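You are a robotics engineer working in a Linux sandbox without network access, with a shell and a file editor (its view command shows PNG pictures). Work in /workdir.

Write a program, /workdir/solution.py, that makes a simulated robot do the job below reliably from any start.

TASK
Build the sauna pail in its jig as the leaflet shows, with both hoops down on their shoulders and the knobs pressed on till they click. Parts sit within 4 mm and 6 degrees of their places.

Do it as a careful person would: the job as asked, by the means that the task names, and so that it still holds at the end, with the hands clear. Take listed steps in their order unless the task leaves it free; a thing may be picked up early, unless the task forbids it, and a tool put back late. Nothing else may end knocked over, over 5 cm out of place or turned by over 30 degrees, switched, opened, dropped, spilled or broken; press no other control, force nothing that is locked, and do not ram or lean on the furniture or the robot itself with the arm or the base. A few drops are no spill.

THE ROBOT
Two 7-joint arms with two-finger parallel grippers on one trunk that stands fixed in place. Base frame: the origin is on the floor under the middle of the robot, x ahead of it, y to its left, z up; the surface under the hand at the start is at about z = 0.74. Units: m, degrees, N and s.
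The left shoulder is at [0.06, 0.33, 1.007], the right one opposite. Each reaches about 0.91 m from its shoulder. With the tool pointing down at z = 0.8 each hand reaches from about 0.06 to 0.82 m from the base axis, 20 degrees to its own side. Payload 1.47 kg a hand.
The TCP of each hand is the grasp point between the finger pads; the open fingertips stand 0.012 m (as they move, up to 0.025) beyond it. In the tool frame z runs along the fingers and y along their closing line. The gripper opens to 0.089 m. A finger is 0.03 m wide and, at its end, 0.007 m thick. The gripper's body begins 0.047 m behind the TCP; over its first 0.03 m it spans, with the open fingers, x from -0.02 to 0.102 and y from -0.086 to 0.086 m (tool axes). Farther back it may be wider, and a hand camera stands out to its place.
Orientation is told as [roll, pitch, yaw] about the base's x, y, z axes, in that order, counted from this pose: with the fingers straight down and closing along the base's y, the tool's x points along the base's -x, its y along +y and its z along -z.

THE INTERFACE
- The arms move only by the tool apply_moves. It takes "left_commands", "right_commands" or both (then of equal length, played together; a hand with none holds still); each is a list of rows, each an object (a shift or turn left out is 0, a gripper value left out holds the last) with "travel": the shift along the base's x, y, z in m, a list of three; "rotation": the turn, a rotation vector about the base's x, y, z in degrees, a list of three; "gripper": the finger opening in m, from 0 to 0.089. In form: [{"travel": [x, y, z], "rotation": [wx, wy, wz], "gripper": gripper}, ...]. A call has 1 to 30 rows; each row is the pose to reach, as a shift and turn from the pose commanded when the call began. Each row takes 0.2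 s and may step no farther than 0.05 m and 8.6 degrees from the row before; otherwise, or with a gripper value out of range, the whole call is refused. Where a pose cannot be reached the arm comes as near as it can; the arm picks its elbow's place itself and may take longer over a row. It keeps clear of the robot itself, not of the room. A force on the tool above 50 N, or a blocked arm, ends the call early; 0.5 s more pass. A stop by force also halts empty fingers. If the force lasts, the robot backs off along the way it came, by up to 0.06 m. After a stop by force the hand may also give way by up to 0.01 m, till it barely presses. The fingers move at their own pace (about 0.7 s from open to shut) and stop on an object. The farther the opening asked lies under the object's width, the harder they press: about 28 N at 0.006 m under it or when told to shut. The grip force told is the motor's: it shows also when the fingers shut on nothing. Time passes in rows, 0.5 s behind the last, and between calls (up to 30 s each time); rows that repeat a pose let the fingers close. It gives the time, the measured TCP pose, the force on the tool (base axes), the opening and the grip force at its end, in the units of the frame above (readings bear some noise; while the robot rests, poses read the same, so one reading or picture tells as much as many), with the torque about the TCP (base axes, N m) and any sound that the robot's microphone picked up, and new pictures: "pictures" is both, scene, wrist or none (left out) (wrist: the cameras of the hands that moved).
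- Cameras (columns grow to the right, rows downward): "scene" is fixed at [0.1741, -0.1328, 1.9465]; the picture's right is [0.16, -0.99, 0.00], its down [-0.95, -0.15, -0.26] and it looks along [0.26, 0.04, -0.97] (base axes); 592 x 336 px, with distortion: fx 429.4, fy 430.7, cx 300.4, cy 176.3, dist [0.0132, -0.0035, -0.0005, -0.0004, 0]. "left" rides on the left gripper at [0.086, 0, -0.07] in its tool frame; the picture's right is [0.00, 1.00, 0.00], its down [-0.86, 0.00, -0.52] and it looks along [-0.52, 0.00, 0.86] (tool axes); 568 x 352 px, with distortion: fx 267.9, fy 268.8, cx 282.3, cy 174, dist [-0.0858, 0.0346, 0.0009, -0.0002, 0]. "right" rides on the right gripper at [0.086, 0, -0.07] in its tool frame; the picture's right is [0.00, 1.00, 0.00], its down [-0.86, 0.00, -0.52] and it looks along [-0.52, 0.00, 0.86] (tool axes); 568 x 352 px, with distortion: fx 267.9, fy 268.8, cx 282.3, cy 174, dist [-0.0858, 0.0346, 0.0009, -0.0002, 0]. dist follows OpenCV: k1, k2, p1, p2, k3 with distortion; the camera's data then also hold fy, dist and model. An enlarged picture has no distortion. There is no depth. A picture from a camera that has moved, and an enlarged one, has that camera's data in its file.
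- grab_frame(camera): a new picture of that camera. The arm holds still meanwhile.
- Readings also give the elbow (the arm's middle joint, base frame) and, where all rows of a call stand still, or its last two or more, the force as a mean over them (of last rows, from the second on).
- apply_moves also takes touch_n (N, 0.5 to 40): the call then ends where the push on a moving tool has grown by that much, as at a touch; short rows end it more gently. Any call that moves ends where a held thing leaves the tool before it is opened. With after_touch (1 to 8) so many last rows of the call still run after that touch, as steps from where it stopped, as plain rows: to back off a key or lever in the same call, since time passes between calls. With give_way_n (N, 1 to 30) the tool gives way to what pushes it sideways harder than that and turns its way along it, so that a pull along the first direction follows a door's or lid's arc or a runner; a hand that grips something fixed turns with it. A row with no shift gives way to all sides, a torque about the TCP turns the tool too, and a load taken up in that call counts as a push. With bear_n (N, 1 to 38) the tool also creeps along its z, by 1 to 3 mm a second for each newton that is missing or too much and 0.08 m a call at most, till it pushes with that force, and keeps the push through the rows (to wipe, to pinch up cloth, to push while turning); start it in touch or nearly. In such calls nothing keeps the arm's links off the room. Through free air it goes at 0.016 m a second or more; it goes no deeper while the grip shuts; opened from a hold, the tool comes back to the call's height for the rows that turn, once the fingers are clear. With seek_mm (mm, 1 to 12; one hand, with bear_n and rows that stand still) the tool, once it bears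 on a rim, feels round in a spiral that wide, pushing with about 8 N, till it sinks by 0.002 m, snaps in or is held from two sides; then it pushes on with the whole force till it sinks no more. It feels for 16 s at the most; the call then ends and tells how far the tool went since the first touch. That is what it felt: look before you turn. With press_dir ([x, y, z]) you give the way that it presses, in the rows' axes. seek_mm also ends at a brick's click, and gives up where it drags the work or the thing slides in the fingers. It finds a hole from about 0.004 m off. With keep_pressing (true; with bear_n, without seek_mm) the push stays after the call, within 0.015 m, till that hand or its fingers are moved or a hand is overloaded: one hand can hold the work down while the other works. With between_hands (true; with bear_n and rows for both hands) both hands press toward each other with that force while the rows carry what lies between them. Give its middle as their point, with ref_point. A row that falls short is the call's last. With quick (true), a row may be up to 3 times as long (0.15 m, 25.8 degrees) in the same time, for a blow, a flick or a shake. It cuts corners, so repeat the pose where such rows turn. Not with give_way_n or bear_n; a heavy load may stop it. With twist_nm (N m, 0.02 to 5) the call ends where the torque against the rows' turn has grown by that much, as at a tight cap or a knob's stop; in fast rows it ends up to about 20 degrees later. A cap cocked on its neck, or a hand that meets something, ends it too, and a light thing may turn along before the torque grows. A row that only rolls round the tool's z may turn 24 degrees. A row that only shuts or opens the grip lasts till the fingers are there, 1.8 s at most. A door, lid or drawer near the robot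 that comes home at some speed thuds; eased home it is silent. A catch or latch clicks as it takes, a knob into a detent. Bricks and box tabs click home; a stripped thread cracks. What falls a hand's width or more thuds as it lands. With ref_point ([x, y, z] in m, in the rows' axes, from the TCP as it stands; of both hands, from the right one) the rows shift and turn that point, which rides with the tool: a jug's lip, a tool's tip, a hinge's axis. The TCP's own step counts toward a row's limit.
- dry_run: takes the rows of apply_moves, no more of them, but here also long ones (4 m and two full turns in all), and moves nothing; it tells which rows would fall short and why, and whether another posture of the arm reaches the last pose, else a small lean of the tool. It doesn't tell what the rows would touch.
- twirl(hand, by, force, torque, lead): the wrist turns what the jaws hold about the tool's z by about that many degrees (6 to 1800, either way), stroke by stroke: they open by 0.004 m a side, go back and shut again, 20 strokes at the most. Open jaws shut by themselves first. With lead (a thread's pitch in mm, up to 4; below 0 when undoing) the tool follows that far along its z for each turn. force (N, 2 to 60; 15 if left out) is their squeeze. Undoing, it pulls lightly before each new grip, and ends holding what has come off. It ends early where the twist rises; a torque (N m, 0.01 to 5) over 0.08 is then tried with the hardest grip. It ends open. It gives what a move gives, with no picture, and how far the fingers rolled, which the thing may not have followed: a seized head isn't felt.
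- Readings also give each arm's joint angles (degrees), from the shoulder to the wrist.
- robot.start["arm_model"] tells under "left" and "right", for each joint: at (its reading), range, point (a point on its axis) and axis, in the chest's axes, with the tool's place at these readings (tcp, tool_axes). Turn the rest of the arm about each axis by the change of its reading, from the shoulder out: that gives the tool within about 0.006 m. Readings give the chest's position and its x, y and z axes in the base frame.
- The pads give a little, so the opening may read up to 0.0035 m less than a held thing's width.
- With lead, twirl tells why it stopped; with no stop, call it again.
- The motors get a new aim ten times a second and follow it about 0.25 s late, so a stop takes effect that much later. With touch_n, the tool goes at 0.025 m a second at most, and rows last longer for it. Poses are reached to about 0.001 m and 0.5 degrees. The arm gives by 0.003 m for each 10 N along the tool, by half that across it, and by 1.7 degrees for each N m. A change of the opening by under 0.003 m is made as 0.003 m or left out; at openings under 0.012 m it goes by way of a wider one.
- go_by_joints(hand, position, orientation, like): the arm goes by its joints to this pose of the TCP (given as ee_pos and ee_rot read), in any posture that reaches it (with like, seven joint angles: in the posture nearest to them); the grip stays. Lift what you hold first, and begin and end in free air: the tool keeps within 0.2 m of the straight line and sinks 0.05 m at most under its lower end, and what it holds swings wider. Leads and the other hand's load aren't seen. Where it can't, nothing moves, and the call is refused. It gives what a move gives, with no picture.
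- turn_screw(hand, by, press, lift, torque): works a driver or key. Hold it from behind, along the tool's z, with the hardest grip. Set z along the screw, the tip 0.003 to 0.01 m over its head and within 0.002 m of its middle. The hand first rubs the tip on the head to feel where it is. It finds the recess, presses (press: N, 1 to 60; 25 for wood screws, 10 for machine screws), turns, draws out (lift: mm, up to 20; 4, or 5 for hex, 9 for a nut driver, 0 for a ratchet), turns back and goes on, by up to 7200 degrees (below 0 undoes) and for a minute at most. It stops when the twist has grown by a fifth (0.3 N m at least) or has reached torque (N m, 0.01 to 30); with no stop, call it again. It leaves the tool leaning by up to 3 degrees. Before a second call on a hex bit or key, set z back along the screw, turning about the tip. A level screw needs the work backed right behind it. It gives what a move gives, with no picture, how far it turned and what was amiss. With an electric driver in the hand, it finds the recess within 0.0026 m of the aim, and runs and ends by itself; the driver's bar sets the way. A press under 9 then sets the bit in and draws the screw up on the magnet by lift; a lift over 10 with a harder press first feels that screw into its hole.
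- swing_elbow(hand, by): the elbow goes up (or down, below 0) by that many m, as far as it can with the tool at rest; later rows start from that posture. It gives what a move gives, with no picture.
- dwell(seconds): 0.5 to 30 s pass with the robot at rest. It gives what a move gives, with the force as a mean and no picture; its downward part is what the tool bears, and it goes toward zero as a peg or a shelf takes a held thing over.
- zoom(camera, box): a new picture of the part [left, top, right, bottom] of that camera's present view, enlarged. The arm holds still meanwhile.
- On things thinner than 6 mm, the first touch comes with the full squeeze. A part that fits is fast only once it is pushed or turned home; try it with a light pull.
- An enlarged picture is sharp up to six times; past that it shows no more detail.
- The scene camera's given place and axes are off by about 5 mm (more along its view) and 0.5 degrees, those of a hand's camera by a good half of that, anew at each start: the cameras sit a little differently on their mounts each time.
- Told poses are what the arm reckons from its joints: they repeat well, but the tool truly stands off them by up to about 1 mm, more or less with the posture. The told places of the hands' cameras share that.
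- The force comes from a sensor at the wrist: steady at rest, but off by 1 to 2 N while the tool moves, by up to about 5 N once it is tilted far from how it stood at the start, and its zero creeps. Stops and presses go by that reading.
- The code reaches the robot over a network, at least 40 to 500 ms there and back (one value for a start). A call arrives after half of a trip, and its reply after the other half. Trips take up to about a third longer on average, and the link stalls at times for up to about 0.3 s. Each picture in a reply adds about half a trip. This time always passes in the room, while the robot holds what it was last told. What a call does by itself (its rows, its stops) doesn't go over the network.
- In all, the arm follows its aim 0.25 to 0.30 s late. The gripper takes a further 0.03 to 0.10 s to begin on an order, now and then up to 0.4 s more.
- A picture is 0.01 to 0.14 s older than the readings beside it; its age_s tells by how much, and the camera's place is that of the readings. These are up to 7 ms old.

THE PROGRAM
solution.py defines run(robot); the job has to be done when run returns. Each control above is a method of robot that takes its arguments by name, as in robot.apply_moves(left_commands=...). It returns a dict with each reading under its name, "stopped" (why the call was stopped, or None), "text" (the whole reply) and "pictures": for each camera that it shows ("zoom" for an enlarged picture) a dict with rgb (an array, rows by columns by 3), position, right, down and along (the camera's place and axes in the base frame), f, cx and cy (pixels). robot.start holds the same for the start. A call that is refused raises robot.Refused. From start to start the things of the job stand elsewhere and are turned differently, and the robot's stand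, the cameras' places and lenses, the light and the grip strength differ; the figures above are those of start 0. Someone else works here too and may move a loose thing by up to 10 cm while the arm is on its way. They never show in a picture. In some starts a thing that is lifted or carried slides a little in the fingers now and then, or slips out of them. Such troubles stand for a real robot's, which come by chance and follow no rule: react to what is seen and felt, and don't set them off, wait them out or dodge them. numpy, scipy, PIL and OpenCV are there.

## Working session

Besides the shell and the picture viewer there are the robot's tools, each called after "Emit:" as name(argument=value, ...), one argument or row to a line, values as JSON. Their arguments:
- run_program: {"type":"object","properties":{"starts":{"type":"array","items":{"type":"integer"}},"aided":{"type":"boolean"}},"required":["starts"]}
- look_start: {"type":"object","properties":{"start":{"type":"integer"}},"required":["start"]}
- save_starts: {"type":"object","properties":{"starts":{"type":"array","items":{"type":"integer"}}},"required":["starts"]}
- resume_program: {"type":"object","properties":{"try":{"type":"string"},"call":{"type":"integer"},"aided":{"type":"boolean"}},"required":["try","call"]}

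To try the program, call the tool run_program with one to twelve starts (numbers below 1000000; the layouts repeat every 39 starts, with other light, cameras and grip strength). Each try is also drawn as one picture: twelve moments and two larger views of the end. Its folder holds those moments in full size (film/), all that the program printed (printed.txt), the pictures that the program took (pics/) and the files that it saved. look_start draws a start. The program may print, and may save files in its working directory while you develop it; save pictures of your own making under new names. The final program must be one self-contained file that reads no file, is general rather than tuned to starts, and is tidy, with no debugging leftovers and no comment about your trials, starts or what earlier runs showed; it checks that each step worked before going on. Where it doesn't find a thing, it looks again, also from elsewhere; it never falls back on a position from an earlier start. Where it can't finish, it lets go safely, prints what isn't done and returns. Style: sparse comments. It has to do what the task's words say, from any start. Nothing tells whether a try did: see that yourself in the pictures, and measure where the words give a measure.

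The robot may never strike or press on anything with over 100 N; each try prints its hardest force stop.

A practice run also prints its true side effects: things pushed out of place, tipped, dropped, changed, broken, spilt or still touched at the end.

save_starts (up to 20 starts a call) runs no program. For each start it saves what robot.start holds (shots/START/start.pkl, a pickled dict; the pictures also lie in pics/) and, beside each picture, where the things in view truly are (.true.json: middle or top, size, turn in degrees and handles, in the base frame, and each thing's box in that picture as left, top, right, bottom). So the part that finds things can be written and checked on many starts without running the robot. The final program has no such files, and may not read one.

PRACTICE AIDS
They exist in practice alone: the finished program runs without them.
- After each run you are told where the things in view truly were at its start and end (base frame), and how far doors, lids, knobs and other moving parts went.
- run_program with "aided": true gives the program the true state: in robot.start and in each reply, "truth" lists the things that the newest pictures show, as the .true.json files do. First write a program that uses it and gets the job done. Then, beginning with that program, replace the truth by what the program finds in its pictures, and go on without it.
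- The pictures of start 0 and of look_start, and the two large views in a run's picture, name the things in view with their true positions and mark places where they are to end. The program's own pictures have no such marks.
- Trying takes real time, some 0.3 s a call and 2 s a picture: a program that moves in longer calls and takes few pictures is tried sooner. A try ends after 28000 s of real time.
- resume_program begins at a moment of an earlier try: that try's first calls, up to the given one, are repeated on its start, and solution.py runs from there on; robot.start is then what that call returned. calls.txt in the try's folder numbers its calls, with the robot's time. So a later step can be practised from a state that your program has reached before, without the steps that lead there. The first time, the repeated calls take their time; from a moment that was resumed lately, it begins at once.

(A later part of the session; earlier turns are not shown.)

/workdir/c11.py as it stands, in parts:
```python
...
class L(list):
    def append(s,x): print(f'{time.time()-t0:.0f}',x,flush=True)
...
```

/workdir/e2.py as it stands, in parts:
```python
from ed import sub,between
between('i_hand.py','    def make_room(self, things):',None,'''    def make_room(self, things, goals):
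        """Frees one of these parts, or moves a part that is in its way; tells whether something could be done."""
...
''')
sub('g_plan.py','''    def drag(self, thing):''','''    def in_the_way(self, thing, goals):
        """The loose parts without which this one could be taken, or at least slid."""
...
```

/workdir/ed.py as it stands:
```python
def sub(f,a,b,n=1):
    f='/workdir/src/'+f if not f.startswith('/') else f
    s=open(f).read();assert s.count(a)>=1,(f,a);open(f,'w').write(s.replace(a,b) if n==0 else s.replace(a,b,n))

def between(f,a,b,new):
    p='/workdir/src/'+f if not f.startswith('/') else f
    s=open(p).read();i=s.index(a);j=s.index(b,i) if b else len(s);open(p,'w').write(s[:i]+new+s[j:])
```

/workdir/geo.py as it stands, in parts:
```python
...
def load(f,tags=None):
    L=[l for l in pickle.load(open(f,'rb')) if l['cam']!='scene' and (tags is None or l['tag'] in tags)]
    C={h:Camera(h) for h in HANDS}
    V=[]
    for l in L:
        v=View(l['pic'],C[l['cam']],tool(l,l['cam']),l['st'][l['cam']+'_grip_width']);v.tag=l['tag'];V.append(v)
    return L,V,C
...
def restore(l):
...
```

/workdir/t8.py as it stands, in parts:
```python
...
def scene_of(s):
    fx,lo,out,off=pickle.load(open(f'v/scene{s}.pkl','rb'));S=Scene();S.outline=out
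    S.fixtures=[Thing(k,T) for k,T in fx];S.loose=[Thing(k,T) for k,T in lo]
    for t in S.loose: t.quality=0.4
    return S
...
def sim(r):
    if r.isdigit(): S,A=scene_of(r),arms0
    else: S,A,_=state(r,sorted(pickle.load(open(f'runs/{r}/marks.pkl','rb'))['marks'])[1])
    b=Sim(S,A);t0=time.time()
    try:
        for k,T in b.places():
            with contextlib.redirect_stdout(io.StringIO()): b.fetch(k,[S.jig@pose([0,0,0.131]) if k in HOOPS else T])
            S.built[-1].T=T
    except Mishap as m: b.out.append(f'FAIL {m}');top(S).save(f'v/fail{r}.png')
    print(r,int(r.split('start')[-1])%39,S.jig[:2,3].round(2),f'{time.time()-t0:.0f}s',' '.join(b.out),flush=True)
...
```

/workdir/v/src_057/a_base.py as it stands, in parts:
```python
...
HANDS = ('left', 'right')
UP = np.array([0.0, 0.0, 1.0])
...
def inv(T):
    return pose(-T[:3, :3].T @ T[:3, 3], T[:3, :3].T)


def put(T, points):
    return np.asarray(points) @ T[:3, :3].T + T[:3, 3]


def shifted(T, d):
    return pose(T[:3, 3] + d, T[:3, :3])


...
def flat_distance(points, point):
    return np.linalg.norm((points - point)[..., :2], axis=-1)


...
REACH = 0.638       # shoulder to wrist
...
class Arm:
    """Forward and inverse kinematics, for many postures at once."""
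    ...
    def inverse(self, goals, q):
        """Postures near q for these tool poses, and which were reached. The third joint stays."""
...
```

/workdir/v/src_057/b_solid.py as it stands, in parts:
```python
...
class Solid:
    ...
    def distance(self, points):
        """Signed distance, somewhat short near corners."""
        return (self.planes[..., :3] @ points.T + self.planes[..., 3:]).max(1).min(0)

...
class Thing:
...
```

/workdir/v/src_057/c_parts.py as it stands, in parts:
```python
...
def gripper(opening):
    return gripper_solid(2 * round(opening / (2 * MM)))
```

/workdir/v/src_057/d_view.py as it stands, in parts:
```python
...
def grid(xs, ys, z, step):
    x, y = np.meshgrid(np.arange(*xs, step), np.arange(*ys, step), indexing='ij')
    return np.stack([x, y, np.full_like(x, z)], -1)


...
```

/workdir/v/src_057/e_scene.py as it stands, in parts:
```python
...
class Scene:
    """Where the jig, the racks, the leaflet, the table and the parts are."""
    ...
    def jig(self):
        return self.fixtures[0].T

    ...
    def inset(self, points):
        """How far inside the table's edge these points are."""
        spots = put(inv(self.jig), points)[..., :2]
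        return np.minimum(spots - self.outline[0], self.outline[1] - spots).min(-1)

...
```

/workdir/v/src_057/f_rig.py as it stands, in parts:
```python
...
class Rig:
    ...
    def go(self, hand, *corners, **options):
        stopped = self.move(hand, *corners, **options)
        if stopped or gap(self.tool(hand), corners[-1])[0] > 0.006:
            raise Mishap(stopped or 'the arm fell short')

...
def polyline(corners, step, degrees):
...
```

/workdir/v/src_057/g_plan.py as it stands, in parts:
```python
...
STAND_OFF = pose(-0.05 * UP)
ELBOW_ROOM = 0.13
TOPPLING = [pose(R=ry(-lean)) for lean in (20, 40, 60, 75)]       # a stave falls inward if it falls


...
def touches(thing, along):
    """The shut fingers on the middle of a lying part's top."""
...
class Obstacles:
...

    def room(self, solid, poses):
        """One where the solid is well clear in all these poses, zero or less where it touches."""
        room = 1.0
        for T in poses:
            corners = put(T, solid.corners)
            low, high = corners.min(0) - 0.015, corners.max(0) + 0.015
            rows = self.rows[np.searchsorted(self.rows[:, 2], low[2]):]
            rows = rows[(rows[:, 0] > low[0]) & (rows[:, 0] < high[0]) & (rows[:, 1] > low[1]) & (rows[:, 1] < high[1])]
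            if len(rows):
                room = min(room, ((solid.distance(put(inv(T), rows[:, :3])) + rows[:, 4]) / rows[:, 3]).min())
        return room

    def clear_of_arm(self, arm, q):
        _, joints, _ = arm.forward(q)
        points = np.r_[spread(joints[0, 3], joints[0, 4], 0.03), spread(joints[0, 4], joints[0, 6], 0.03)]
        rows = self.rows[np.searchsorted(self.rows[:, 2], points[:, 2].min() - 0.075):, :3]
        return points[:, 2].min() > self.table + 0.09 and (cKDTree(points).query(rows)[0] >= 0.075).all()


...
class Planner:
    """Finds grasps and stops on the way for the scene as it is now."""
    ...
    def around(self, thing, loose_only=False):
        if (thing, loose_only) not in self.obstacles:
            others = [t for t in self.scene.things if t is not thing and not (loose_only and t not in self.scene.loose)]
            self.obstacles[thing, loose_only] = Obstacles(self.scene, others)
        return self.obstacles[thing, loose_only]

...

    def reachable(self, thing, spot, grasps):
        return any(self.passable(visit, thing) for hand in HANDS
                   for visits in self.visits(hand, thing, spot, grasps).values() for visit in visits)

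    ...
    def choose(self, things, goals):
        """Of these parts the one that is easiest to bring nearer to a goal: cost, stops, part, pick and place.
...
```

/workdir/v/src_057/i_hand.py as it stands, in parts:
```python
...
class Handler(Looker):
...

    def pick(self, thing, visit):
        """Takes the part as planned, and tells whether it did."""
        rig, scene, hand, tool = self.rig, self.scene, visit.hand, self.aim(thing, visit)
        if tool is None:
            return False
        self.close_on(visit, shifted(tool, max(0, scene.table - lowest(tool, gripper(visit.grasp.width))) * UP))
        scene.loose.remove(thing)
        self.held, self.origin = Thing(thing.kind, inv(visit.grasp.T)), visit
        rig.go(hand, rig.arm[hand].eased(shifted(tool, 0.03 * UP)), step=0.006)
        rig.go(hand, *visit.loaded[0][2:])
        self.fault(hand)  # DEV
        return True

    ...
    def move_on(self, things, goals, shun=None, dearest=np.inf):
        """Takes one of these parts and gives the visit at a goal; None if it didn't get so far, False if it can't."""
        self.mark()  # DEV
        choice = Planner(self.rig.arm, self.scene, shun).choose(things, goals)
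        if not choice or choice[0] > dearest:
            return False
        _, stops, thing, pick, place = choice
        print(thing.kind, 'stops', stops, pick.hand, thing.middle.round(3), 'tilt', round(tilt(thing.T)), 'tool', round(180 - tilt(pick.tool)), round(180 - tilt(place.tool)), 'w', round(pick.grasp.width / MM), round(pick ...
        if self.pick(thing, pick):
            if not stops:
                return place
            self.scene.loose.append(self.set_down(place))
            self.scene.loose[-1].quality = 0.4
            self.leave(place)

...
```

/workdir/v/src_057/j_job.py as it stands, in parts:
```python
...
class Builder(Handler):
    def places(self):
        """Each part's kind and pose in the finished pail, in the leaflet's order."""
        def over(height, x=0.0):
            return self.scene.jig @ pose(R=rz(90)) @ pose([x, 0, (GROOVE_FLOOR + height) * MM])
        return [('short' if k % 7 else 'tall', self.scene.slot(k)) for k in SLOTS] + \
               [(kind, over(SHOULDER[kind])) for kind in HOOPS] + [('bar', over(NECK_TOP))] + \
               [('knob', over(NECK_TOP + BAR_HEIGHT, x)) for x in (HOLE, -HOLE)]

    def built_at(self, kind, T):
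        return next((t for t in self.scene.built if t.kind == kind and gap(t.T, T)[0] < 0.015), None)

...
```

```bash
cd /workdir && python - <<'E'
from ed import sub,between
sub('g_plan.py','''ELBOW_ROOM = 0.13
''','''ELBOW_ROOM = 0.13
BRINK = 0.17                # what falls nearer than this to the table's edge may go over it
''')
sub('g_plan.py','''    def room(self, solid, poses):
        """One where the solid is well clear in all these poses, zero or less where it touches."""''','''    def room(self, solid, poses, berth=0.0):
        """One where the solid is well clear in all these poses, zero or less where it comes within the berth."""''')
sub('g_plan.py','''                room = min(room, ((solid.distance(put(inv(T), rows[:, :3])) + rows[:, 4]) / rows[:, 3]).min())''','''                room = min(room, ((solid.distance(put(inv(T), rows[:, :3])) - berth + rows[:, 4]) / rows[:, 3]).min())''')
sub('g_plan.py','''    def reachable(self, thing, spot, grasps):''','''    def way_up(self, visit, thing):
        """The way to free air with a part. From the table's edge it first goes inward, as low as there is room for."""
        scene, obstacles, arm = self.scene, self.around(thing), self.arms[visit.hand]
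        hand, held = gripper(visit.grasp.width), inv(visit.grasp.T)
        shifts = np.reshape([grid((-0.18, 0.19), (-0.18, 0.19), z, 0.03) for z in (0.05, 0.075, 0.11, 0.15)], (-1, 3))
        gain = np.minimum(scene.inset(thing.middle + shifts), BRINK) - scene.inset(thing.middle)
        standing = cKDTree(obstacles.rows[obstacles.rows[:, 2] > scene.table + 0.06, :2])
        free = np.minimum(standing.query((thing.middle + shifts)[:, :2])[0], 0.12)
        worth = gain + 0.3 * (free - shifts[:, 2]) - 0.1 * np.hypot(*shifts.T[:2])
        for shift in (shifts[k] for k in np.argsort(-worth) if gain[k] > 0.025):
            corners = [shifted(visit.tool, shift * UP), shifted(visit.tool, shift)]

            def clear(way):
                return all(obstacles.room(solid, [T @ offset], min(0.004 * k, 0.015)) > 0
                           for k, T in enumerate(polyline(way, 0.012, 9))
                           for solid, offset in ((thing.solid, held), (hand, np.eye(4))))

            if max(map(arm.stretch, corners)) < REACH and clear(corners):
                lane = self.lane(visit.hand, corners, visit.q, np.r_[hand.corners, put(held, thing.solid.corners)])
                postures = arm.inverse(np.array(polyline(corners, 0.04, 9)), visit.q)[0]
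                if lane and clear(lane[0]) and all(obstacles.clear_of_arm(arm, q) for q in postures):
                    return lane[0]
        return visit.loaded[0][2:]

    def reachable(self, thing, spot, grasps):''')
sub('i_hand.py','''    def pick(self, thing, visit):''','''    def pick(self, thing, visit, way_up):''')
sub('i_hand.py','''        rig.go(hand, *visit.loaded[0][2:])
        self.fault''','''        rig.go(hand, *way_up)
        self.fault''')
sub('i_hand.py','''        choice = Planner(self.rig.arm, self.scene, shun).choose(things, goals)
        if not choice or''','''        planner = Planner(self.rig.arm, self.scene, shun)
        choice = planner.choose(things, goals)
        if not choice or''')
sub('i_hand.py','''        if self.pick(thing, pick):''','''        if self.pick(thing, pick, planner.way_up(pick, thing)):''')
# tidy: define clear once
sub('g_plan.py','''        for shift in (shifts[k] for k in np.argsort(-worth) if gain[k] > 0.025):
            corners = [shifted(visit.tool, shift * UP), shifted(visit.tool, shift)]

            def clear(way):
                return all(obstacles.room(solid, [T @ offset], min(0.004 * k, 0.015)) > 0
                           for k, T in enumerate(polyline(way, 0.012, 9))
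                           for solid, offset in ((thing.solid, held), (hand, np.eye(4))))

''','''
        def clear(way):
            return all(obstacles.room(solid, [T @ offset], min(0.004 * k, 0.015)) > 0
                       for k, T in enumerate(polyline(way, 0.012, 9))
                       for solid, offset in ((thing.solid, held), (hand, np.eye(4))))

        for shift in (shifts[k] for k in np.argsort(-worth) if gain[k] > 0.025):
            corners = [shifted(visit.tool, shift * UP), shifted(visit.tool, shift)]
''')
E
grep -n "\.pick(" src/*.py
cat > x13.py <<'E'
from geo import *
np.set_printoptions(suppress=True,precision=3,linewidth=200)
for f in sorted(glob.glob('runs/053_*/marks.pkl')):
    D=pickle.load(open(f,'rb'));arms={h:Arm(D['start'],h) for h in HANDS}
    txt=open(f.replace('marks.pkl','dev.txt')).read()
    import re
    print(f)
    for n,kind,stops,mid in re.findall(r'@(\d+)  (\w+) stops (\d) \w+ \[(.*?)\]',txt):
        S,_=restore(dict(state=D['marks'][int(n)]))[:2]
        mid=np.array(mid.split(),float)
        t=min(S.loose,key=lambda t:np.linalg.norm(t.middle-mid))
        if S.inset(t.middle)>0.145: continue
        b=Builder.__new__(Builder);b.scene=S
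        goals=[T for k,T in b.places() if k==kind and not b.built_at(k,T)][:1]
        P=Planner(arms,S);c=P.choose([t],goals) or P.choose([t],[])
        if not c: print('  none',kind);continue
        v=c[3];t0=time.time();w=P.way_up(v,t)
        sh=(w[1]-v.tool)[:3,3] if len(w)>2 else None
        print('  ',n,kind,v.hand,t.middle,'inset %.3f'%S.inset(t.middle),'shift',sh,'-> %.3f'%S.inset(t.middle+(0 if sh is None else sh)),'%.1fs'%(time.time()-t0))
E
timeout 570 python x13.py
```

```text
src/i_hand.py:178:        if self.pick(thing, pick, planner.way_up(pick, thing)):
runs/053_start351/marks.pklTraceback (most recent call last):
  File "/workdir/x13.py", line 9, in <module>
    S,_=restore(dict(state=D['marks'][int(n)]))[:2]
        ~~~~~~~^^^^^^^^^^^^^^^^^^^^^^^^^^^^^^^^
  File "/workdir/geo.py", line 39, in restore
    v=View(l['pic'],C[l['cam']],tool(l,l['cam']),l['st'][l['cam']+'_grip_width'])
           ~^^^^^^^
KeyError: 'pic'
```

```bash
cd /workdir && python - <<'E'
s=open('x13.py').read()
s=s.replace("        S,_=restore(dict(state=D['marks'][int(n)]))[:2]\n","        S=scene_of(D['marks'][int(n)])\n")
s=s.replace("for f in sorted(","""def scene_of(st):
    def f(ts):
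        out=[]
        for k,T,q,c in ts: t=Thing(k,T);t.quality,t.cover=q,c;out.append(t)
        return out
    S=Scene();S.fixtures,S.built,S.loose,S.outline=f(st['fixtures']),f(st['built']),f(st['loose']),st['outline'];return S
for f in sorted(""",1)
open('x13.py','w').write(s)
E
timeout 570 python x13.py
```

```text
runs/053_start351/marks.pkl
   85 tall left [0.377 0.202 0.839] inset 0.057 shift [0.12 0.   0.05] -> 0.177 0.0s
   147 short right [ 0.342 -0.19   0.802] inset 0.022 shift [ 0.18  -0.12   0.075] -> 0.202 0.0s
   177 short right [ 0.35  -0.336  0.802] inset 0.030 shift [ 0.15 -0.09  0.05] -> 0.180 0.0s
   207 short right [ 0.356 -0.452  0.802] inset 0.036 shift [0.15 0.   0.05] -> 0.186 0.0s
   238 short left [0.384 0.006 0.802] inset 0.064 shift [ 0.12 -0.09  0.05] -> 0.184 0.0s
   269 short left [ 0.413 -0.161  0.802] inset 0.093 shift [0.09 0.09 0.05] -> 0.183 0.0s
   300 short right [ 0.416 -0.315  0.802] inset 0.096 shift [ 0.09 -0.03  0.05] -> 0.187 0.0s
   368 short left [0.447 0.032 0.802] inset 0.127 shift [0.06 0.12 0.05] -> 0.187 0.0s
   399 short left [ 0.462 -0.21   0.802] inset 0.142 shift [0.03 0.   0.05] -> 0.172 0.0s
   518 short left [0.399 0.058 0.803] inset 0.079 shift [0.09 0.06 0.05] -> 0.169 0.0s
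   642 bar left [0.395 0.387 0.746] inset 0.075 shift [0.12 0.   0.05] -> 0.195 0.0s
   681 knob right [ 0.434 -0.383  0.749] inset 0.114 shift [0.06 0.   0.05] -> 0.174 0.0s
runs/053_start352/marks.pkl
   172 short right [ 0.301 -0.181  0.802] inset 0.037 shift [ 0.15 -0.15  0.05] -> 0.187 0.0s
   204 short right [0.299 0.124 0.802] inset 0.035 shift [0.15 0.   0.05] -> 0.185 0.0s
   234 short right [ 0.299 -0.377  0.803] inset 0.036 shift [0.15 0.03 0.05] -> 0.186 0.0s
   263 short right [ 0.356 -0.464  0.802] inset 0.093 shift [ 0.09 -0.15  0.05] -> 0.183 0.0s
   294 short left [0.377 0.253 0.802] inset 0.113 shift [0.06 0.   0.05] -> 0.173 0.0s
   326 short left [ 0.382 -0.02   0.802] inset 0.118 shift [0.06 0.09 0.05] -> 0.178 0.0s
   593 short right [ 0.349 -0.268  0.803] inset 0.086 shift [ 0.09 -0.06  0.05] -> 0.176 0.0s
   655 short left [0.38  0.13  0.757] inset 0.116 shift [0.06 0.   0.05] -> 0.176 0.0s
   679 short right [0.38  0.13  0.802] inset 0.116 shift [0.06 0.   0.05] -> 0.176 0.0s
   738 short left [0.375 0.146 0.802] inset 0.111 shift [0.06 0.   0.05] -> 0.171 0.0s
   899 knob right [ 0.302 -0.504  0.749] inset 0.039 shift [0.15 0.   0.05] -> 0.189 0.0s
   943 knob right [ 0.352 -0.376  0.749] inset 0.089 shift [0.09 0.   0.05] -> 0.179 0.0s
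runs/053_start353/marks.pkl
   85 tall right [ 0.329 -0.184  0.839] inset 0.065 shift [0.12 0.03 0.05] -> 0.185 0.0s
   115 tall left [ 0.34  -0.081  0.839] inset 0.076 shift [0.12 0.15 0.05] -> 0.196 0.0s
   145 short right [0.303 0.228 0.802] inset 0.038 shift [ 0.15 -0.09  0.05] -> 0.188 0.0s
   176 short right [ 0.316 -0.358  0.802] inset 0.053 shift [0.18 0.   0.05] -> 0.233 0.0s
   205 short right [ 0.333 -0.011  0.802] inset 0.069 shift [0.12 0.09 0.05] -> 0.189 0.0s
   237 short right [ 0.36  -0.412  0.803] inset 0.096 shift [0.09 0.   0.05] -> 0.186 0.0s
   268 short right [ 0.371 -0.252  0.802] inset 0.107 shift [ 0.09 -0.09  0.05] -> 0.197 0.0s
   507 short left [0.349 0.007 0.803] inset 0.085 shift [0.09 0.06 0.05] -> 0.175 0.0s
   709 knob right [ 0.397 -0.462  0.749] inset 0.134 shift [0.06 0.   0.05] -> 0.194 0.0s
runs/053_start356/marks.pkl
   85 tall left [0.285 0.166 0.839] inset 0.070 shift [0.12 0.15 0.05] -> 0.190 0.0s
   150 short left [0.24  0.171 0.802] inset 0.024 shift [0.15 0.15 0.05] -> 0.174 0.0s
   179 short right [ 0.262 -0.457  0.802] inset 0.045 shift [ 0.15 -0.06  0.05] -> 0.195 0.0s
   211 short right [ 0.271 -0.02   0.802] inset 0.055 shift [0.12 0.12 0.05] -> 0.175 0.0s
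   243 short right [ 0.262 -0.125  0.802] inset 0.045 shift [0.12 0.03 0.05] -> 0.165 0.0s
   365 short right [ 0.344 -0.382  0.802] inset 0.127 shift [0.06 0.   0.05] -> 0.187 0.0s
   645 bar left [0.273 0.316 0.747] inset 0.057 shift [0.12 0.   0.05] -> 0.177 0.0s
runs/053_start361/marks.pkl
   85 tall left [0.346 0.15  0.839] inset 0.074 shift [0.12 0.03 0.05] -> 0.194 0.0s
   327 short left [ 0.28  -0.021  0.803] inset 0.008 shift [0.18  0.18  0.075] -> 0.188 0.0s
   356 short right [ 0.29  -0.127  0.802] inset 0.018 shift [ 0.18 -0.12  0.05] -> 0.197 0.0s
   387 short left [0.296 0.302 0.802] inset 0.024 shift [0.15 0.   0.05] -> 0.174 0.0s
   419 short right [ 0.331 -0.499  0.802] inset 0.059 shift [ 0.12 -0.09  0.05] -> 0.179 0.0s
   449 short right [ 0.305 -0.394  0.802] inset 0.033 shift [ 0.15 -0.18  0.05] -> 0.183 0.0s
   542 short right [ 0.412 -0.332  0.802] inset 0.140 shift [0.03 0.03 0.05] -> 0.170 0.0s
   719 short left [0.36  0.159 0.802] inset 0.088 shift [0.09 0.   0.05] -> 0.178 0.0s
   869 bar left [0.349 0.285 0.746] inset 0.077 shift [0.09 0.   0.05] -> 0.167 0.0s
   907 knob left [ 0.344 -0.151  0.749] inset 0.072 shift [ 0.09  -0.12   0.075] -> 0.162 0.0s
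   950 knob right [ 0.351 -0.349  0.749] inset 0.078 shift [0.09 0.   0.05] -> 0.168 0.0s
runs/053_start362/marks.pkl
   85 tall left [0.35  0.071 0.84 ] inset 0.029 shift [ 0.15 -0.15  0.05] -> 0.180 0.0s
   114 tall right [ 0.449 -0.269  0.839] inset 0.130 shift [ 0.06 -0.03  0.05] -> 0.190 0.0s
   146 short right [ 0.352 -0.36   0.802] inset 0.033 shift [0.15 0.   0.05] -> 0.183 0.0s
   175 short right [ 0.36  -0.046  0.802] inset 0.040 shift [0.15  0.03  0.075] -> 0.190 0.0s
   206 short right [0.413 0.054 0.802] inset 0.093 shift [0.09 0.06 0.05] -> 0.183 0.0s
   236 short left [ 0.419 -0.147  0.802] inset 0.100 shift [ 0.06 -0.06  0.05] -> 0.160 0.0s
   328 short left [0.458 0.186 0.802] inset 0.137 shift [0.06 0.   0.05] -> 0.197 0.0s
   505 short left [0.388 0.108 0.803] inset 0.068 shift [0.12 0.06 0.05] -> 0.188 0.0s
   668 knob left [ 0.327 -0.171  0.749] inset 0.008 shift [ 0.18 -0.03  0.05] -> 0.188 0.0s
runs/053_start363/marks.pkl
   85 tall left [0.283 0.177 0.839] inset 0.066 shift [0.12 0.   0.05] -> 0.186 0.0s
   117 tall right [ 0.359 -0.366  0.839] inset 0.143 shift [ 0.03 -0.06  0.05] -> 0.174 0.0s
   148 short right [ 0.326 -0.244  0.802] inset 0.110 shift [ 0.06 -0.06  0.05] -> 0.171 0.0s
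   178 short left [ 0.249 -0.096  0.803] inset 0.033 shift [0.15 0.18 0.05] -> 0.183 0.0s
   209 short right [ 0.252 -0.168  0.803] inset 0.037 shift [ 0.15 -0.12  0.05] -> 0.187 0.0s
   365 short right [ 0.339 -0.557  0.803] inset 0.124 shift [0.06 0.   0.05] -> 0.184 0.0s
   510 short right [ 0.298 -0.054  0.748] inset 0.082 shift [0.09 0.15 0.05] -> 0.171 0.0s
   790 knob right [ 0.255 -0.572  0.749] inset 0.041 shift [0.15 0.   0.05] -> 0.191 0.0s
   839 knob right [ 0.338 -0.479  0.749] inset 0.123 shift [0.06 0.   0.05] -> 0.183 0.0s
```

```bash
cd /workdir && python - <<'E'
from ed import sub,between
between('g_plan.py','''        shifts = np.reshape([grid((-0.18''','''
        def clear(way):''','''        shifts = np.reshape([grid((-0.18, 0.19), (-0.21, 0.22), z, 0.03) for z in (0.05, 0.075, 0.11, 0.15)], (-1, 3))
        spots = thing.middle + shifts
        gain = np.minimum(scene.inset(spots), BRINK) - scene.inset(thing.middle)
        gain[flat_distance(spots, scene.jig[:3, 3]) < 0.14] = 0
        standing = cKDTree(obstacles.rows[obstacles.rows[:, 2] > scene.table + 0.06, :2])
        free = np.minimum(standing.query(spots[:, :2])[0], 0.12)
        worth = gain + 0.3 * (free - shifts[:, 2]) - 0.1 * flat_distance(spots, thing.middle)
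''')
E
grep -n "def flat_distance" -A3 src/*.py; python -c "
from scipy.spatial import cKDTree;import numpy as np
print(cKDTree(np.zeros((0,2))).query(np.zeros((2,2))))"; timeout 570 python x13.py | cut -c1-110 | awk '/marks/ || /None/ || /0.075\]/ || /0.11 *\]/ || /0.15 *\] ->/ || /-> 0.1[0-5]/ || /-> 0.0/'; sed -n '/def way_up/,/def reachable/p' src/g_plan.py; sh mk.sh
```

```text
src/a_base.py:81:def flat_distance(points, point):
src/a_base.py-82-    return np.linalg.norm((points - point)[..., :2], axis=-1)
src/a_base.py-83-
src/a_base.py-84-
(array([inf, inf]), array([0, 0]))
runs/053_start351/marks.pkl
   147 short right [ 0.342 -0.19   0.802] inset 0.022 shift [ 0.18  -0.12   0.075] -> 0.202 0.0s
   238 short left [0.384 0.006 0.802] inset 0.064 shift [0.09 0.21 0.05] -> 0.154 0.1s
   269 short left [ 0.413 -0.161  0.802] inset 0.093 shift [0.06 0.21 0.15] -> 0.153 0.0s
   399 short left [ 0.462 -0.21   0.802] inset 0.142 shift None -> 0.142 0.0s
runs/053_start352/marks.pkl
runs/053_start353/marks.pkl
runs/053_start356/marks.pkl
runs/053_start361/marks.pkl
   327 short left [ 0.28  -0.021  0.803] inset 0.008 shift [0.18  0.18  0.075] -> 0.188 0.0s
   907 knob left [ 0.344 -0.151  0.749] inset 0.072 shift [ 0.09  -0.12   0.075] -> 0.162 0.0s
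runs/053_start362/marks.pkl
   85 tall left [0.35  0.071 0.84 ] inset 0.029 shift [0.18 0.06 0.15] -> 0.209 0.1s
   175 short right [ 0.36  -0.046  0.802] inset 0.040 shift [ 0.15 -0.21  0.15] -> 0.190 0.1s
runs/053_start363/marks.pkl
    def way_up(self, visit, thing):
        """The way to free air with a part. From the table's edge it first goes inward, as low as there is room for."""
        scene, obstacles, arm = self.scene, self.around(thing), self.arms[visit.hand]
        hand, held = gripper(visit.grasp.width), inv(visit.grasp.T)
        shifts = np.reshape([grid((-0.18, 0.19), (-0.21, 0.22), z, 0.03) for z in (0.05, 0.075, 0.11, 0.15)], (-1, 3))
        spots = thing.middle + shifts
        gain = np.minimum(scene.inset(spots), BRINK) - scene.inset(thing.middle)
        gain[flat_distance(spots, scene.jig[:3, 3]) < 0.14] = 0
        standing = cKDTree(obstacles.rows[obstacles.rows[:, 2] > scene.table + 0.06, :2])
        free = np.minimum(standing.query(spots[:, :2])[0], 0.12)
        worth = gain + 0.3 * (free - shifts[:, 2]) - 0.1 * flat_distance(spots, thing.middle)

        def clear(way):
            return all(obstacles.room(solid, [T @ offset], min(0.004 * k, 0.015)) > 0
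                       for k, T in enumerate(polyline(way, 0.012, 9))
                       for solid, offset in ((thing.solid, held), (hand, np.eye(4))))

        for shift in (shifts[k] for k in np.argsort(-worth) if gain[k] > 0.025):
            corners = [shifted(visit.tool, shift * UP), shifted(visit.tool, shift)]
            if max(map(arm.stretch, corners)) < REACH and clear(corners):
                lane = self.lane(visit.hand, corners, visit.q, np.r_[hand.corners, put(held, thing.solid.corners)])
                postures = arm.inverse(np.array(polyline(corners, 0.04, 9)), visit.q)[0]
                if lane and clear(lane[0]) and all(obstacles.clear_of_arm(arm, q) for q in postures):
                    return lane[0]
        return visit.loaded[0][2:]

    def reachable(self, thing, spot, grasps):
```

```bash
cd /workdir && python - <<'E'
from ed import sub,between
between('g_plan.py','''        spots = thing.middle + shifts
''','''
        def clear(way):''','''        spots, jig = thing.middle + shifts, scene.jig[:3, 3]
        gain = np.minimum(scene.inset(spots), BRINK) - scene.inset(thing.middle)
        gain -= 0.3 * shifts[:, 2] + 0.1 * flat_distance(spots, thing.middle)
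        gain[(flat_distance(spots, jig) < 0.14) | (flat_distance(spots - shifts / 2, jig) < 0.11)] = 0
        standing = cKDTree(obstacles.rows[obstacles.rows[:, 2] > scene.table + 0.06, :2])
        worth = gain + 0.3 * np.minimum(standing.query(spots[:, :2])[0], 0.12)
''')
sub('g_plan.py','if gain[k] > 0.025):','if gain[k] > 0.015):')
sub('i_hand.py','''        rig.go(hand, *way_up)
''','''        print('  way up', round(scene.inset(thing.middle), 3), (way_up[1] - visit.tool)[:3, 3].round(3))  # DEV
        rig.go(hand, *way_up)
''')
E
timeout 570 python x13.py | cut -c1-110 | awk '/marks/ || /None/ || /0.075\]/ || /0.11 *\]/ || /0.15 *\] ->/ || /-> 0.1[0-5]/ || /-> 0.0/'; sh mk.sh
```

```text
runs/053_start351/marks.pkl
   147 short right [ 0.342 -0.19   0.802] inset 0.022 shift [ 0.18  -0.12   0.075] -> 0.202 0.0s
   238 short left [0.384 0.006 0.802] inset 0.064 shift [0.09 0.21 0.05] -> 0.154 0.1s
   269 short left [ 0.413 -0.161  0.802] inset 0.093 shift None -> 0.093 0.0s
   399 short left [ 0.462 -0.21   0.802] inset 0.142 shift None -> 0.142 0.0s
runs/053_start352/marks.pkl
runs/053_start353/marks.pkl
   85 tall right [ 0.329 -0.184  0.839] inset 0.065 shift [ 0.15 -0.15  0.15] -> 0.216 0.1s
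runs/053_start356/marks.pkl
runs/053_start361/marks.pkl
   327 short left [ 0.28  -0.021  0.803] inset 0.008 shift [0.18  0.18  0.075] -> 0.188 0.0s
   542 short right [ 0.412 -0.332  0.802] inset 0.140 shift None -> 0.140 0.0s
   907 knob left [ 0.344 -0.151  0.749] inset 0.072 shift [ 0.09  -0.12   0.075] -> 0.162 0.0s
runs/053_start362/marks.pkl
   85 tall left [0.35  0.071 0.84 ] inset 0.029 shift [0.18 0.06 0.15] -> 0.209 0.1s
   175 short right [ 0.36  -0.046  0.802] inset 0.040 shift [ 0.15 -0.21  0.15] -> 0.190 0.1s
   328 short left [0.458 0.186 0.802] inset 0.137 shift None -> 0.137 0.0s
runs/053_start363/marks.pkl
   117 tall right [ 0.359 -0.366  0.839] inset 0.143 shift None -> 0.143 0.0s
```

Emit:
run_program(
  starts=[389,365,369,385,380,387],
)

```text
start 389: the program ran to its end; ended at 1980 s after 1079 calls; force stops 0; side effects: none; picture: runs/058_start389/film.png
truly, at the start (base frame, m): tall brown stave middle [0.589, -0.064, 0.839], turned -147.0 degrees; short pale stave middle [0.611, -0.054, 0.757], turned 23.0 degrees; short pale stave middle [0.647, 0.068, 0.802], turned 35.0 degrees; short pale stave middle [0.278, -0.13, 0.802], turned -71.0 degrees; short pale stave middle [0.307, 0.044, 0.802], turned 157.0 degrees; short pale stave middle [0.306, -0.249, 0.802], turned 151.0 degrees; short pale stave middle [0.286, -0.007, 0.749], turned 0.0 degrees; tall brown stave middle [0.329, 0.116, 0.839], turned 18.0 degrees; short pale stave middle [0.323, 0.397, 0.802], turned -134.0 degrees; short pale stave middle [0.278, 0.113, 0.802], turned -38.0 degrees; short pale stave middle [0.66, -0.072, 0.802], turned -143.0 degrees; short pale stave middle [0.509, 0.137, 0.802], turned -106.0 degrees; short pale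 stave middle [0.31, 0.3, 0.802], turned 125.0 degrees; short pale stave middle [0.403, 0.259, 0.802], turned -33.0 degrees; wide copper hoop middle [0.697, 0.336, 0.748], turned -174.0 degrees; narrow copper hoop middle [0.457, -0.423, 0.748], turned -2.0 degrees
truly, at the end (base frame, m): tall brown stave middle [0.481, -0.056, 0.849], turned -89.0 degrees; short pale stave middle [0.407, 0.038, 0.812], turned 166.0 degrees; short pale stave middle [0.422, -0.029, 0.812], turned -141.0 degrees; short pale stave middle [0.513, -0.049, 0.812], turned -64.0 degrees; short pale stave middle [0.539, 0.067, 0.812], turned 39.0 degrees; short pale stave middle [0.539, -0.028, 0.812], turned -39.0 degrees; short pale stave middle [0.406, 0.004, 0.812], turned -168.0 degrees; tall brown stave middle [0.481, 0.095, 0.85], turned 90.0 degrees; short pale stave middle [0.554, 0.036, 0.812], turned 13.0 degrees; short pale stave middle [0.513, 0.088, 0.813], turned 64.0 degrees; short pale stave middle [0.422, 0.067, 0.812], turned 141.0 degrees; short pale stave middle [0.448, 0.088, 0.812], turned 115.0 degrees; short pale stave middle [0.554, 0.002, 0.812], turned -13.0 degrees; short pale stave middle [0.448, -0.049, 0.812], turned -115.0 degrees; wide copper hoop middle [0.48, 0.019, 0.788], turned 16.0 degrees; narrow copper hoop middle [0.48, 0.02, 0.854], turned -34.0 degrees
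[('stopped in row 10 (left hand): the held thing', 1), ('stopped (left hand): the held thing left the ', 1), ('a narrow hoop is gone.', 1)]
The pail is built.
clock 1980.2 cpu 143 MB 514

start 365: the program ran to its end; ended at 1313 s after 818 calls; force stops 0; side effects: none; picture: runs/058_start365/film.png
truly, at the start (base frame, m): tall brown stave middle [0.605, -0.276, 0.839], turned -110.0 degrees; short pale stave middle [0.588, -0.167, 0.802], turned -120.0 degrees; short pale stave middle [0.58, 0.072, 0.802], turned -167.0 degrees; short pale stave middle [0.511, -0.267, 0.802], turned 81.0 degrees; short pale stave middle [0.234, -0.107, 0.802], turned 119.0 degrees; short pale stave middle [0.296, -0.139, 0.802], turned 165.0 degrees; short pale stave middle [0.287, -0.497, 0.802], turned -106.0 degrees; tall brown stave middle [0.612, 0.185, 0.839], turned 23.0 degrees; short pale stave middle [0.48, -0.144, 0.802], turned -86.0 degrees; short pale stave middle [0.494, 0.198, 0.802], turned -52.0 degrees; short pale stave middle [0.278, -0.022, 0.802], turned 56.0 degrees; short pale stave middle [0.258, 0.217, 0.802], turned -158.0 degrees; short pale stave middle [0.261, 0.303, 0.802], turned -106.0 degrees; short pale stave middle [0.31, 0.093, 0.802], turned -37.0 degrees; wide copper hoop middle [0.437, 0.339, 0.748], turned 88.0 degrees; narrow copper hoop middle [0.479, -0.447, 0.748], turned 56.0 degrees
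truly, at the end (base frame, m): tall brown stave middle [0.43, 0.046, 0.849], turned 90.0 degrees; short pale stave middle [0.371, -0.078, 0.812], turned -140.0 degrees; short pale stave middle [0.372, 0.018, 0.812], turned 141.0 degrees; short pale stave middle [0.398, -0.099, 0.812], turned -115.0 degrees; short pale stave middle [0.462, 0.038, 0.812], turned 64.0 degrees; short pale stave middle [0.489, -0.077, 0.812], turned -39.0 degrees; short pale stave middle [0.503, -0.012, 0.812], turned 13.0 degrees; tall brown stave middle [0.431, -0.105, 0.849], turned -89.0 degrees; short pale stave middle [0.356, -0.012, 0.812], turned 167.0 degrees; short pale stave middle [0.356, -0.046, 0.812], turned -168.0 degrees; short pale stave middle [0.488, 0.018, 0.812], turned 38.0 degrees; short pale stave middle [0.463, -0.098, 0.812], turned -64.0 degrees; short pale stave middle [0.397, 0.039, 0.812], turned 116.0 degrees; short pale stave middle [0.503, -0.046, 0.812], turned -13.0 degrees; wide copper hoop middle [0.43, -0.03, 0.789], turned 148.0 degrees; narrow copper hoop middle [0.43, -0.03, 0.854], turned 176.0 degrees
[('a knob is gone.', 1)]
The pail is built.
clock 1312.6 cpu 72 MB 518

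start 369: the program ran to its end; ended at 2132 s after 1241 calls; force stops 0; side effects: none; picture: runs/058_start369/film.png
truly, at the start (base frame, m): tall brown stave middle [0.627, -0.046, 0.756], turned 177.0 degrees; short pale stave middle [0.618, -0.238, 0.802], turned 57.0 degrees; short pale stave middle [0.545, 0.075, 0.802], turned 107.0 degrees; short pale stave middle [0.672, -0.009, 0.802], turned -4.0 degrees; short pale stave middle [0.347, -0.403, 0.802], turned 46.0 degrees; short pale stave middle [0.44, -0.476, 0.802], turned 109.0 degrees; short pale stave middle [0.33, -0.052, 0.802], turned -142.0 degrees; tall brown stave middle [0.602, -0.103, 0.839], turned 161.0 degrees; short pale stave middle [0.62, 0.12, 0.749], turned 95.0 degrees; short pale stave middle [0.294, 0.082, 0.802], turned -158.0 degrees; short pale stave middle [0.681, -0.123, 0.749], turned 105.0 degrees; short pale stave middle [0.44, 0.257, 0.802], turned -164.0 degrees; short pale stave middle [0.306, 0.309, 0.802], turned 70.0 degrees; short pale stave middle [0.365, 0.067, 0.802], turned 18.0 degrees; wide copper hoop middle [0.664, 0.357, 0.748], turned 69.0 degrees; narrow copper hoop middle [0.604, -0.393, 0.748], turned -85.0 degrees
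truly, at the end (base frame, m): tall brown stave middle [0.48, -0.105, 0.849], turned -90.0 degrees; short pale stave middle [0.448, -0.098, 0.812], turned -115.0 degrees; short pale stave middle [0.553, -0.048, 0.812], turned -13.0 degrees; short pale stave middle [0.421, -0.078, 0.812], turned -142.0 degrees; short pale stave middle [0.539, -0.078, 0.812], turned -39.0 degrees; short pale stave middle [0.422, 0.019, 0.812], turned 140.0 degrees; short pale stave middle [0.539, 0.017, 0.812], turned 38.0 degrees; tall brown stave middle [0.481, 0.046, 0.849], turned 89.0 degrees; short pale stave middle [0.407, -0.011, 0.813], turned 166.0 degrees; short pale stave middle [0.513, -0.098, 0.813], turned -64.0 degrees; short pale stave middle [0.448, 0.039, 0.812], turned 115.0 degrees; short pale stave middle [0.406, -0.044, 0.812], turned -168.0 degrees; short pale stave middle [0.513, 0.038, 0.812], turned 63.0 degrees; short pale stave middle [0.554, -0.013, 0.812], turned 13.0 degrees; wide copper hoop middle [0.479, -0.03, 0.789], turned 137.0 degrees; narrow copper hoop middle [0.48, -0.03, 0.854], turned 111.0 degrees
[('stopped in row 7 (right hand): the held thing', 1), ('a tall stave is gone.', 1), ('stopped in row 10 (left hand): the held thing', 1), ('stopped in row 5 (left hand): the held thing ', 1), ('stopped in row 6 (right hand): the held thing', 1)]
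The pail is built.
clock 2131.6 cpu 190 MB 515

start 385: the program ran to its end; ended at 1543 s after 947 calls; force stops 0; side effects: none; picture: runs/058_start385/film.png
truly, at the start (base frame, m): tall brown stave middle [0.525, -0.26, 0.839], turned 141.0 degrees; short pale stave middle [0.489, -0.156, 0.802], turned -89.0 degrees; short pale stave middle [0.437, -0.426, 0.802], turned 132.0 degrees; short pale stave middle [0.329, -0.086, 0.802], turned -52.0 degrees; short pale stave middle [0.644, -0.117, 0.802], turned 69.0 degrees; short pale stave middle [0.402, -0.261, 0.802], turned 8.0 degrees; short pale stave middle [0.408, -0.356, 0.802], turned 95.0 degrees; tall brown stave middle [0.586, 0.113, 0.839], turned -110.0 degrees; short pale stave middle [0.323, 0.237, 0.802], turned 59.0 degrees; short pale stave middle [0.29, 0.316, 0.802], turned -44.0 degrees; short pale stave middle [0.66, -0.072, 0.802], turned 110.0 degrees; short pale stave middle [0.356, 0.026, 0.802], turned 126.0 degrees; short pale stave middle [0.658, 0.064, 0.802], turned -8.0 degrees; short pale stave middle [0.299, 0.369, 0.802], turned 116.0 degrees; wide copper hoop middle [0.488, 0.298, 0.748], turned 86.0 degrees; narrow copper hoop middle [0.581, -0.434, 0.748], turned 70.0 degrees
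truly, at the end (base frame, m): tall brown stave middle [0.481, 0.045, 0.849], turned 89.0 degrees; short pale stave middle [0.406, -0.013, 0.812], turned 167.0 degrees; short pale stave middle [0.448, -0.099, 0.812], turned -116.0 degrees; short pale stave middle [0.513, -0.098, 0.812], turned -64.0 degrees; short pale stave middle [0.422, -0.078, 0.812], turned -141.0 degrees; short pale stave middle [0.448, 0.039, 0.812], turned 115.0 degrees; short pale stave middle [0.421, 0.018, 0.812], turned 141.0 degrees; tall brown stave middle [0.481, -0.106, 0.849], turned -90.0 degrees; short pale stave middle [0.513, 0.038, 0.812], turned 64.0 degrees; short pale stave middle [0.539, -0.077, 0.812], turned -39.0 degrees; short pale stave middle [0.553, -0.047, 0.812], turned -13.0 degrees; short pale stave middle [0.539, 0.017, 0.812], turned 39.0 degrees; short pale stave middle [0.406, -0.047, 0.812], turned -167.0 degrees; short pale stave middle [0.554, -0.014, 0.812], turned 12.0 degrees; wide copper hoop middle [0.479, -0.03, 0.788], turned -59.0 degrees; narrow copper hoop middle [0.48, -0.03, 0.854], turned 142.0 degrees
[('stopped in row 10 (left hand): the held thing', 1), ('something has turned up.', 1)]
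The pail is built.
clock 1542.7 cpu 90 MB 512

start 380: the program ran to its end; ended at 1546 s after 881 calls; force stops 0; side effects: none; picture: runs/058_start380/film.png
truly, at the start (base frame, m): tall brown stave middle [0.602, -0.262, 0.839], turned 134.0 degrees; short pale stave middle [0.672, 0.0, 0.802], turned 106.0 degrees; short pale stave middle [0.391, -0.43, 0.802], turned 67.0 degrees; short pale stave middle [0.347, -0.339, 0.802], turned 127.0 degrees; short pale stave middle [0.474, 0.075, 0.802], turned -178.0 degrees; short pale stave middle [0.362, -0.04, 0.802], turned -79.0 degrees; short pale stave middle [0.391, -0.237, 0.802], turned -142.0 degrees; tall brown stave middle [0.378, 0.069, 0.839], turned -132.0 degrees; short pale stave middle [0.606, 0.145, 0.814], turned 0.0 degrees; short pale stave middle [0.697, 0.136, 0.802], turned 136.0 degrees; short pale stave middle [0.601, 0.07, 0.802], turned 120.0 degrees; short pale stave middle [0.668, 0.076, 0.802], turned -162.0 degrees; short pale stave middle [0.367, 0.376, 0.802], turned -157.0 degrees; short pale stave middle [0.391, -0.115, 0.802], turned 46.0 degrees; wide copper hoop middle [0.658, 0.324, 0.748], turned -142.0 degrees; narrow copper hoop middle [0.58, -0.475, 0.748], turned -96.0 degrees
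truly, at the end (base frame, m): tall brown stave middle [0.531, -0.105, 0.849], turned -89.0 degrees; short pale stave middle [0.457, -0.014, 0.812], turned 168.0 degrees; short pale stave middle [0.457, -0.047, 0.812], turned -166.0 degrees; short pale stave middle [0.563, 0.038, 0.813], turned 64.0 degrees; short pale stave middle [0.472, -0.078, 0.812], turned -141.0 degrees; short pale stave middle [0.564, -0.098, 0.812], turned -64.0 degrees; short pale stave middle [0.59, -0.077, 0.812], turned -38.0 degrees; tall brown stave middle [0.53, 0.045, 0.85], turned 90.0 degrees; short pale stave middle [0.604, -0.046, 0.812], turned -12.0 degrees; short pale stave middle [0.496, 0.038, 0.812], turned 115.0 degrees; short pale stave middle [0.471, 0.016, 0.812], turned 142.0 degrees; short pale stave middle [0.498, -0.099, 0.812], turned -115.0 degrees; short pale stave middle [0.589, 0.017, 0.812], turned 39.0 degrees; short pale stave middle [0.604, -0.013, 0.812], turned 13.0 degrees; wide copper hoop middle [0.53, -0.03, 0.788], turned -67.0 degrees; narrow copper hoop middle [0.531, -0.03, 0.854], turned 140.0 degrees
[('stopped (right hand): the held thing left the', 1)]
The pail is built.
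clock 1546.1 cpu 88 MB 521

start 387: the program ran to its end; ended at 1559 s after 927 calls; force stops 0; side effects: none; picture: runs/058_start387/film.png
truly, at the start (base frame, m): tall brown stave middle [0.623, -0.184, 0.839], turned 15.0 degrees; short pale stave middle [0.37, -0.512, 0.802], turned 80.0 degrees; short pale stave middle [0.595, 0.02, 0.749], turned 151.0 degrees; short pale stave middle [0.349, -0.456, 0.802], turned -150.0 degrees; short pale stave middle [0.697, -0.315, 0.802], turned -36.0 degrees; short pale stave middle [0.344, -0.001, 0.802], turned 155.0 degrees; short pale stave middle [0.358, -0.351, 0.802], turned 19.0 degrees; tall brown stave middle [0.666, -0.1, 0.839], turned -179.0 degrees; short pale stave middle [0.394, -0.078, 0.802], turned 179.0 degrees; short pale stave middle [0.661, 0.176, 0.802], turned 0.0 degrees; short pale stave middle [0.468, -0.191, 0.802], turned 64.0 degrees; short pale stave middle [0.687, -0.025, 0.802], turned -113.0 degrees; short pale stave middle [0.328, 0.06, 0.802], turned -66.0 degrees; short pale stave middle [0.608, 0.048, 0.802], turned -101.0 degrees; wide copper hoop middle [0.535, 0.248, 0.748], turned 1.0 degrees; narrow copper hoop middle [0.624, -0.442, 0.748], turned 1.0 degrees
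truly, at the end (base frame, m): tall brown stave middle [0.531, -0.005, 0.849], turned 90.0 degrees; short pale stave middle [0.604, -0.064, 0.812], turned 13.0 degrees; short pale stave middle [0.456, -0.096, 0.812], turned -168.0 degrees; short pale stave middle [0.589, -0.033, 0.812], turned 39.0 degrees; short pale stave middle [0.471, -0.126, 0.812], turned -142.0 degrees; short pale stave middle [0.563, -0.148, 0.812], turned -65.0 degrees; short pale stave middle [0.589, -0.127, 0.812], turned -39.0 degrees; tall brown stave middle [0.53, -0.156, 0.849], turned -91.0 degrees; short pale stave middle [0.603, -0.097, 0.812], turned -13.0 degrees; short pale stave middle [0.456, -0.063, 0.812], turned 166.0 degrees; short pale stave middle [0.472, -0.032, 0.812], turned 141.0 degrees; short pale stave middle [0.498, -0.012, 0.812], turned 115.0 degrees; short pale stave middle [0.564, -0.012, 0.812], turned 64.0 degrees; short pale stave middle [0.497, -0.147, 0.812], turned -116.0 degrees; wide copper hoop middle [0.53, -0.081, 0.788], turned 48.0 degrees; narrow copper hoop middle [0.531, -0.08, 0.854], turned 147.0 degrees
[('a wide hoop is gone.', 1)]
The pail is built.
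clock 1559.4 cpu 367 MB 519
```

```bash
cd /workdir; for s in 369 389 385 380; do echo "== $s"; grep -B4 "left the tool" runs/058_start$s/dev.txt | grep -v "^  pick\|^  grip\|^--" | cut -c1-190; done; python - <<'E'
import pickle,glob,re
for f in sorted(glob.glob('/workdir/runs/058_*/marks.pkl')):
    D=pickle.load(open(f,'rb'))
    for n,k,a,t in D['texts']:
        if 'left the tool' in t or 'thud' in t:
            h='left' if 'left_commands' in a or a.get('hand')=='left' else 'right'
            print(f[-18:-10],n,k,len(a.get(h+'_commands',[])),' | '.join(l for l in t.splitlines() if l.startswith((h+'_ee_pos',h+'_ft_force','heard')))[:200])
E
```

```text
== 369
@108  tall stops 0 right [ 0.602 -0.103  0.839] tilt 0 tool 0 0 w 9 0.0 0.0 0.0 to [0.48  0.039 0.75 ]
  way up 0.338 [-0.011 -0.005  0.261]
Looking again: stopped in row 7 (right hand): the held thing left the tool; the commanded pose is now the measured one.
@640  short stops 0 left [0.44  0.257 0.802] tilt 0 tool 2 2 w 12 0.0 0.0 0.0 to [ 0.427 -0.073  0.75 ]
  way up 0.177 [0.   0.   0.26]
Looking again: stopped in row 10 (left hand): the held thing left the tool; the commanded pose is now the measured one.
  placed 0.62 [-0.5  0.3 -0.3] [-0.7  0.2  0.3]
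@738  short stops 1 left [0.621 0.12  0.748] tilt 88 tool 34 54 w 36 0.3 0.8 8.7 to [0.323 0.122 0.74 ]
Looking again: stopped in row 5 (left hand): the held thing left the tool; the commanded pose is now the measured one.
  bore 1.32
  way up 0.269 [0.   0.   0.26]
Looking again: stopped in row 6 (right hand): the held thing left the tool; the commanded pose is now the measured one.
== 389
@422  short stops 0 left [0.648 0.068 0.802] tilt 0 tool 2 2 w 12 0.0 0.0 0.0 to [ 0.427 -0.023  0.75 ]
  way up 0.298 [-0.011  0.005  0.261]
Looking again: stopped in row 10 (left hand): the held thing left the tool; the commanded pose is now the measured one.
@696  wide stops 0 left [0.698 0.336 0.748] tilt 0 tool 0 0 w 4 0.0 0.0 0.0 to [0.481 0.02  0.871]
  way up 0.248 [0.   0.   0.26]
Looking again: stopped (left hand): the held thing left the tool; the commanded pose is now the measured one.
== 385
@451  short stops 0 left [0.658 0.064 0.802] tilt 0 tool 2 2 w 12 0.0 0.0 0.0 to [ 0.413 -0.015  0.75 ]
  way up 0.286 [-0.012  0.005  0.26 ]
Looking again: stopped in row 10 (left hand): the held thing left the tool; the commanded pose is now the measured one.
== 380
@311  short stops 0 right [ 0.391 -0.43   0.802] tilt 0 tool 2 2 w 12 0.0 0.0 -0.6 to [ 0.597 -0.044  0.75 ]
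  way up 0.08 [0.09 0.   0.05]
Looking again: stopped (right hand): the held thing left the tool; the commanded pose is now the measured one.
start369 127 apply_moves 7 right_ee_pos: [0.4798, 0.0835, 1.0759] | right_ft_force: [0.7, -0.1, -0.6] | heard: thud
start369 655 apply_moves 10 left_ee_pos: [0.4442, 0.2594, 1.1265] | left_ft_force: [0.1, 0.5, 0.7] | heard: thud
start369 751 apply_moves 5 left_ee_pos: [0.6215, 0.098, 0.8011] | left_ft_force: [-0.2, 0.5, 1.2]
start369 1081 apply_moves 10 right_ee_pos: [0.6754, -0.2505, 0.9562] | right_ft_force: [0.1, -0.2, -0.1] | heard: thud
start380 327 go_by_joints 0 right_ee_pos: [0.5944, -0.2233, 1.1423] | right_ft_force: [0.2, 3.8, -0.8] | heard: thud, thud
start385 466 apply_moves 10 left_ee_pos: [0.6414, 0.0695, 1.1269] | left_ft_force: [-0.1, -0.2, 0.0] | heard: thud
start389 437 apply_moves 10 left_ee_pos: [0.6333, 0.0705, 1.1262] | left_ft_force: [-0.1, -0.8, 1.1] | heard: thud, thud
start389 711 go_by_joints 0 left_ee_pos: [0.6596, 0.2157, 1.0313] | left_ft_force: [-0.2, -3.0, 0.9] | heard: thud
```

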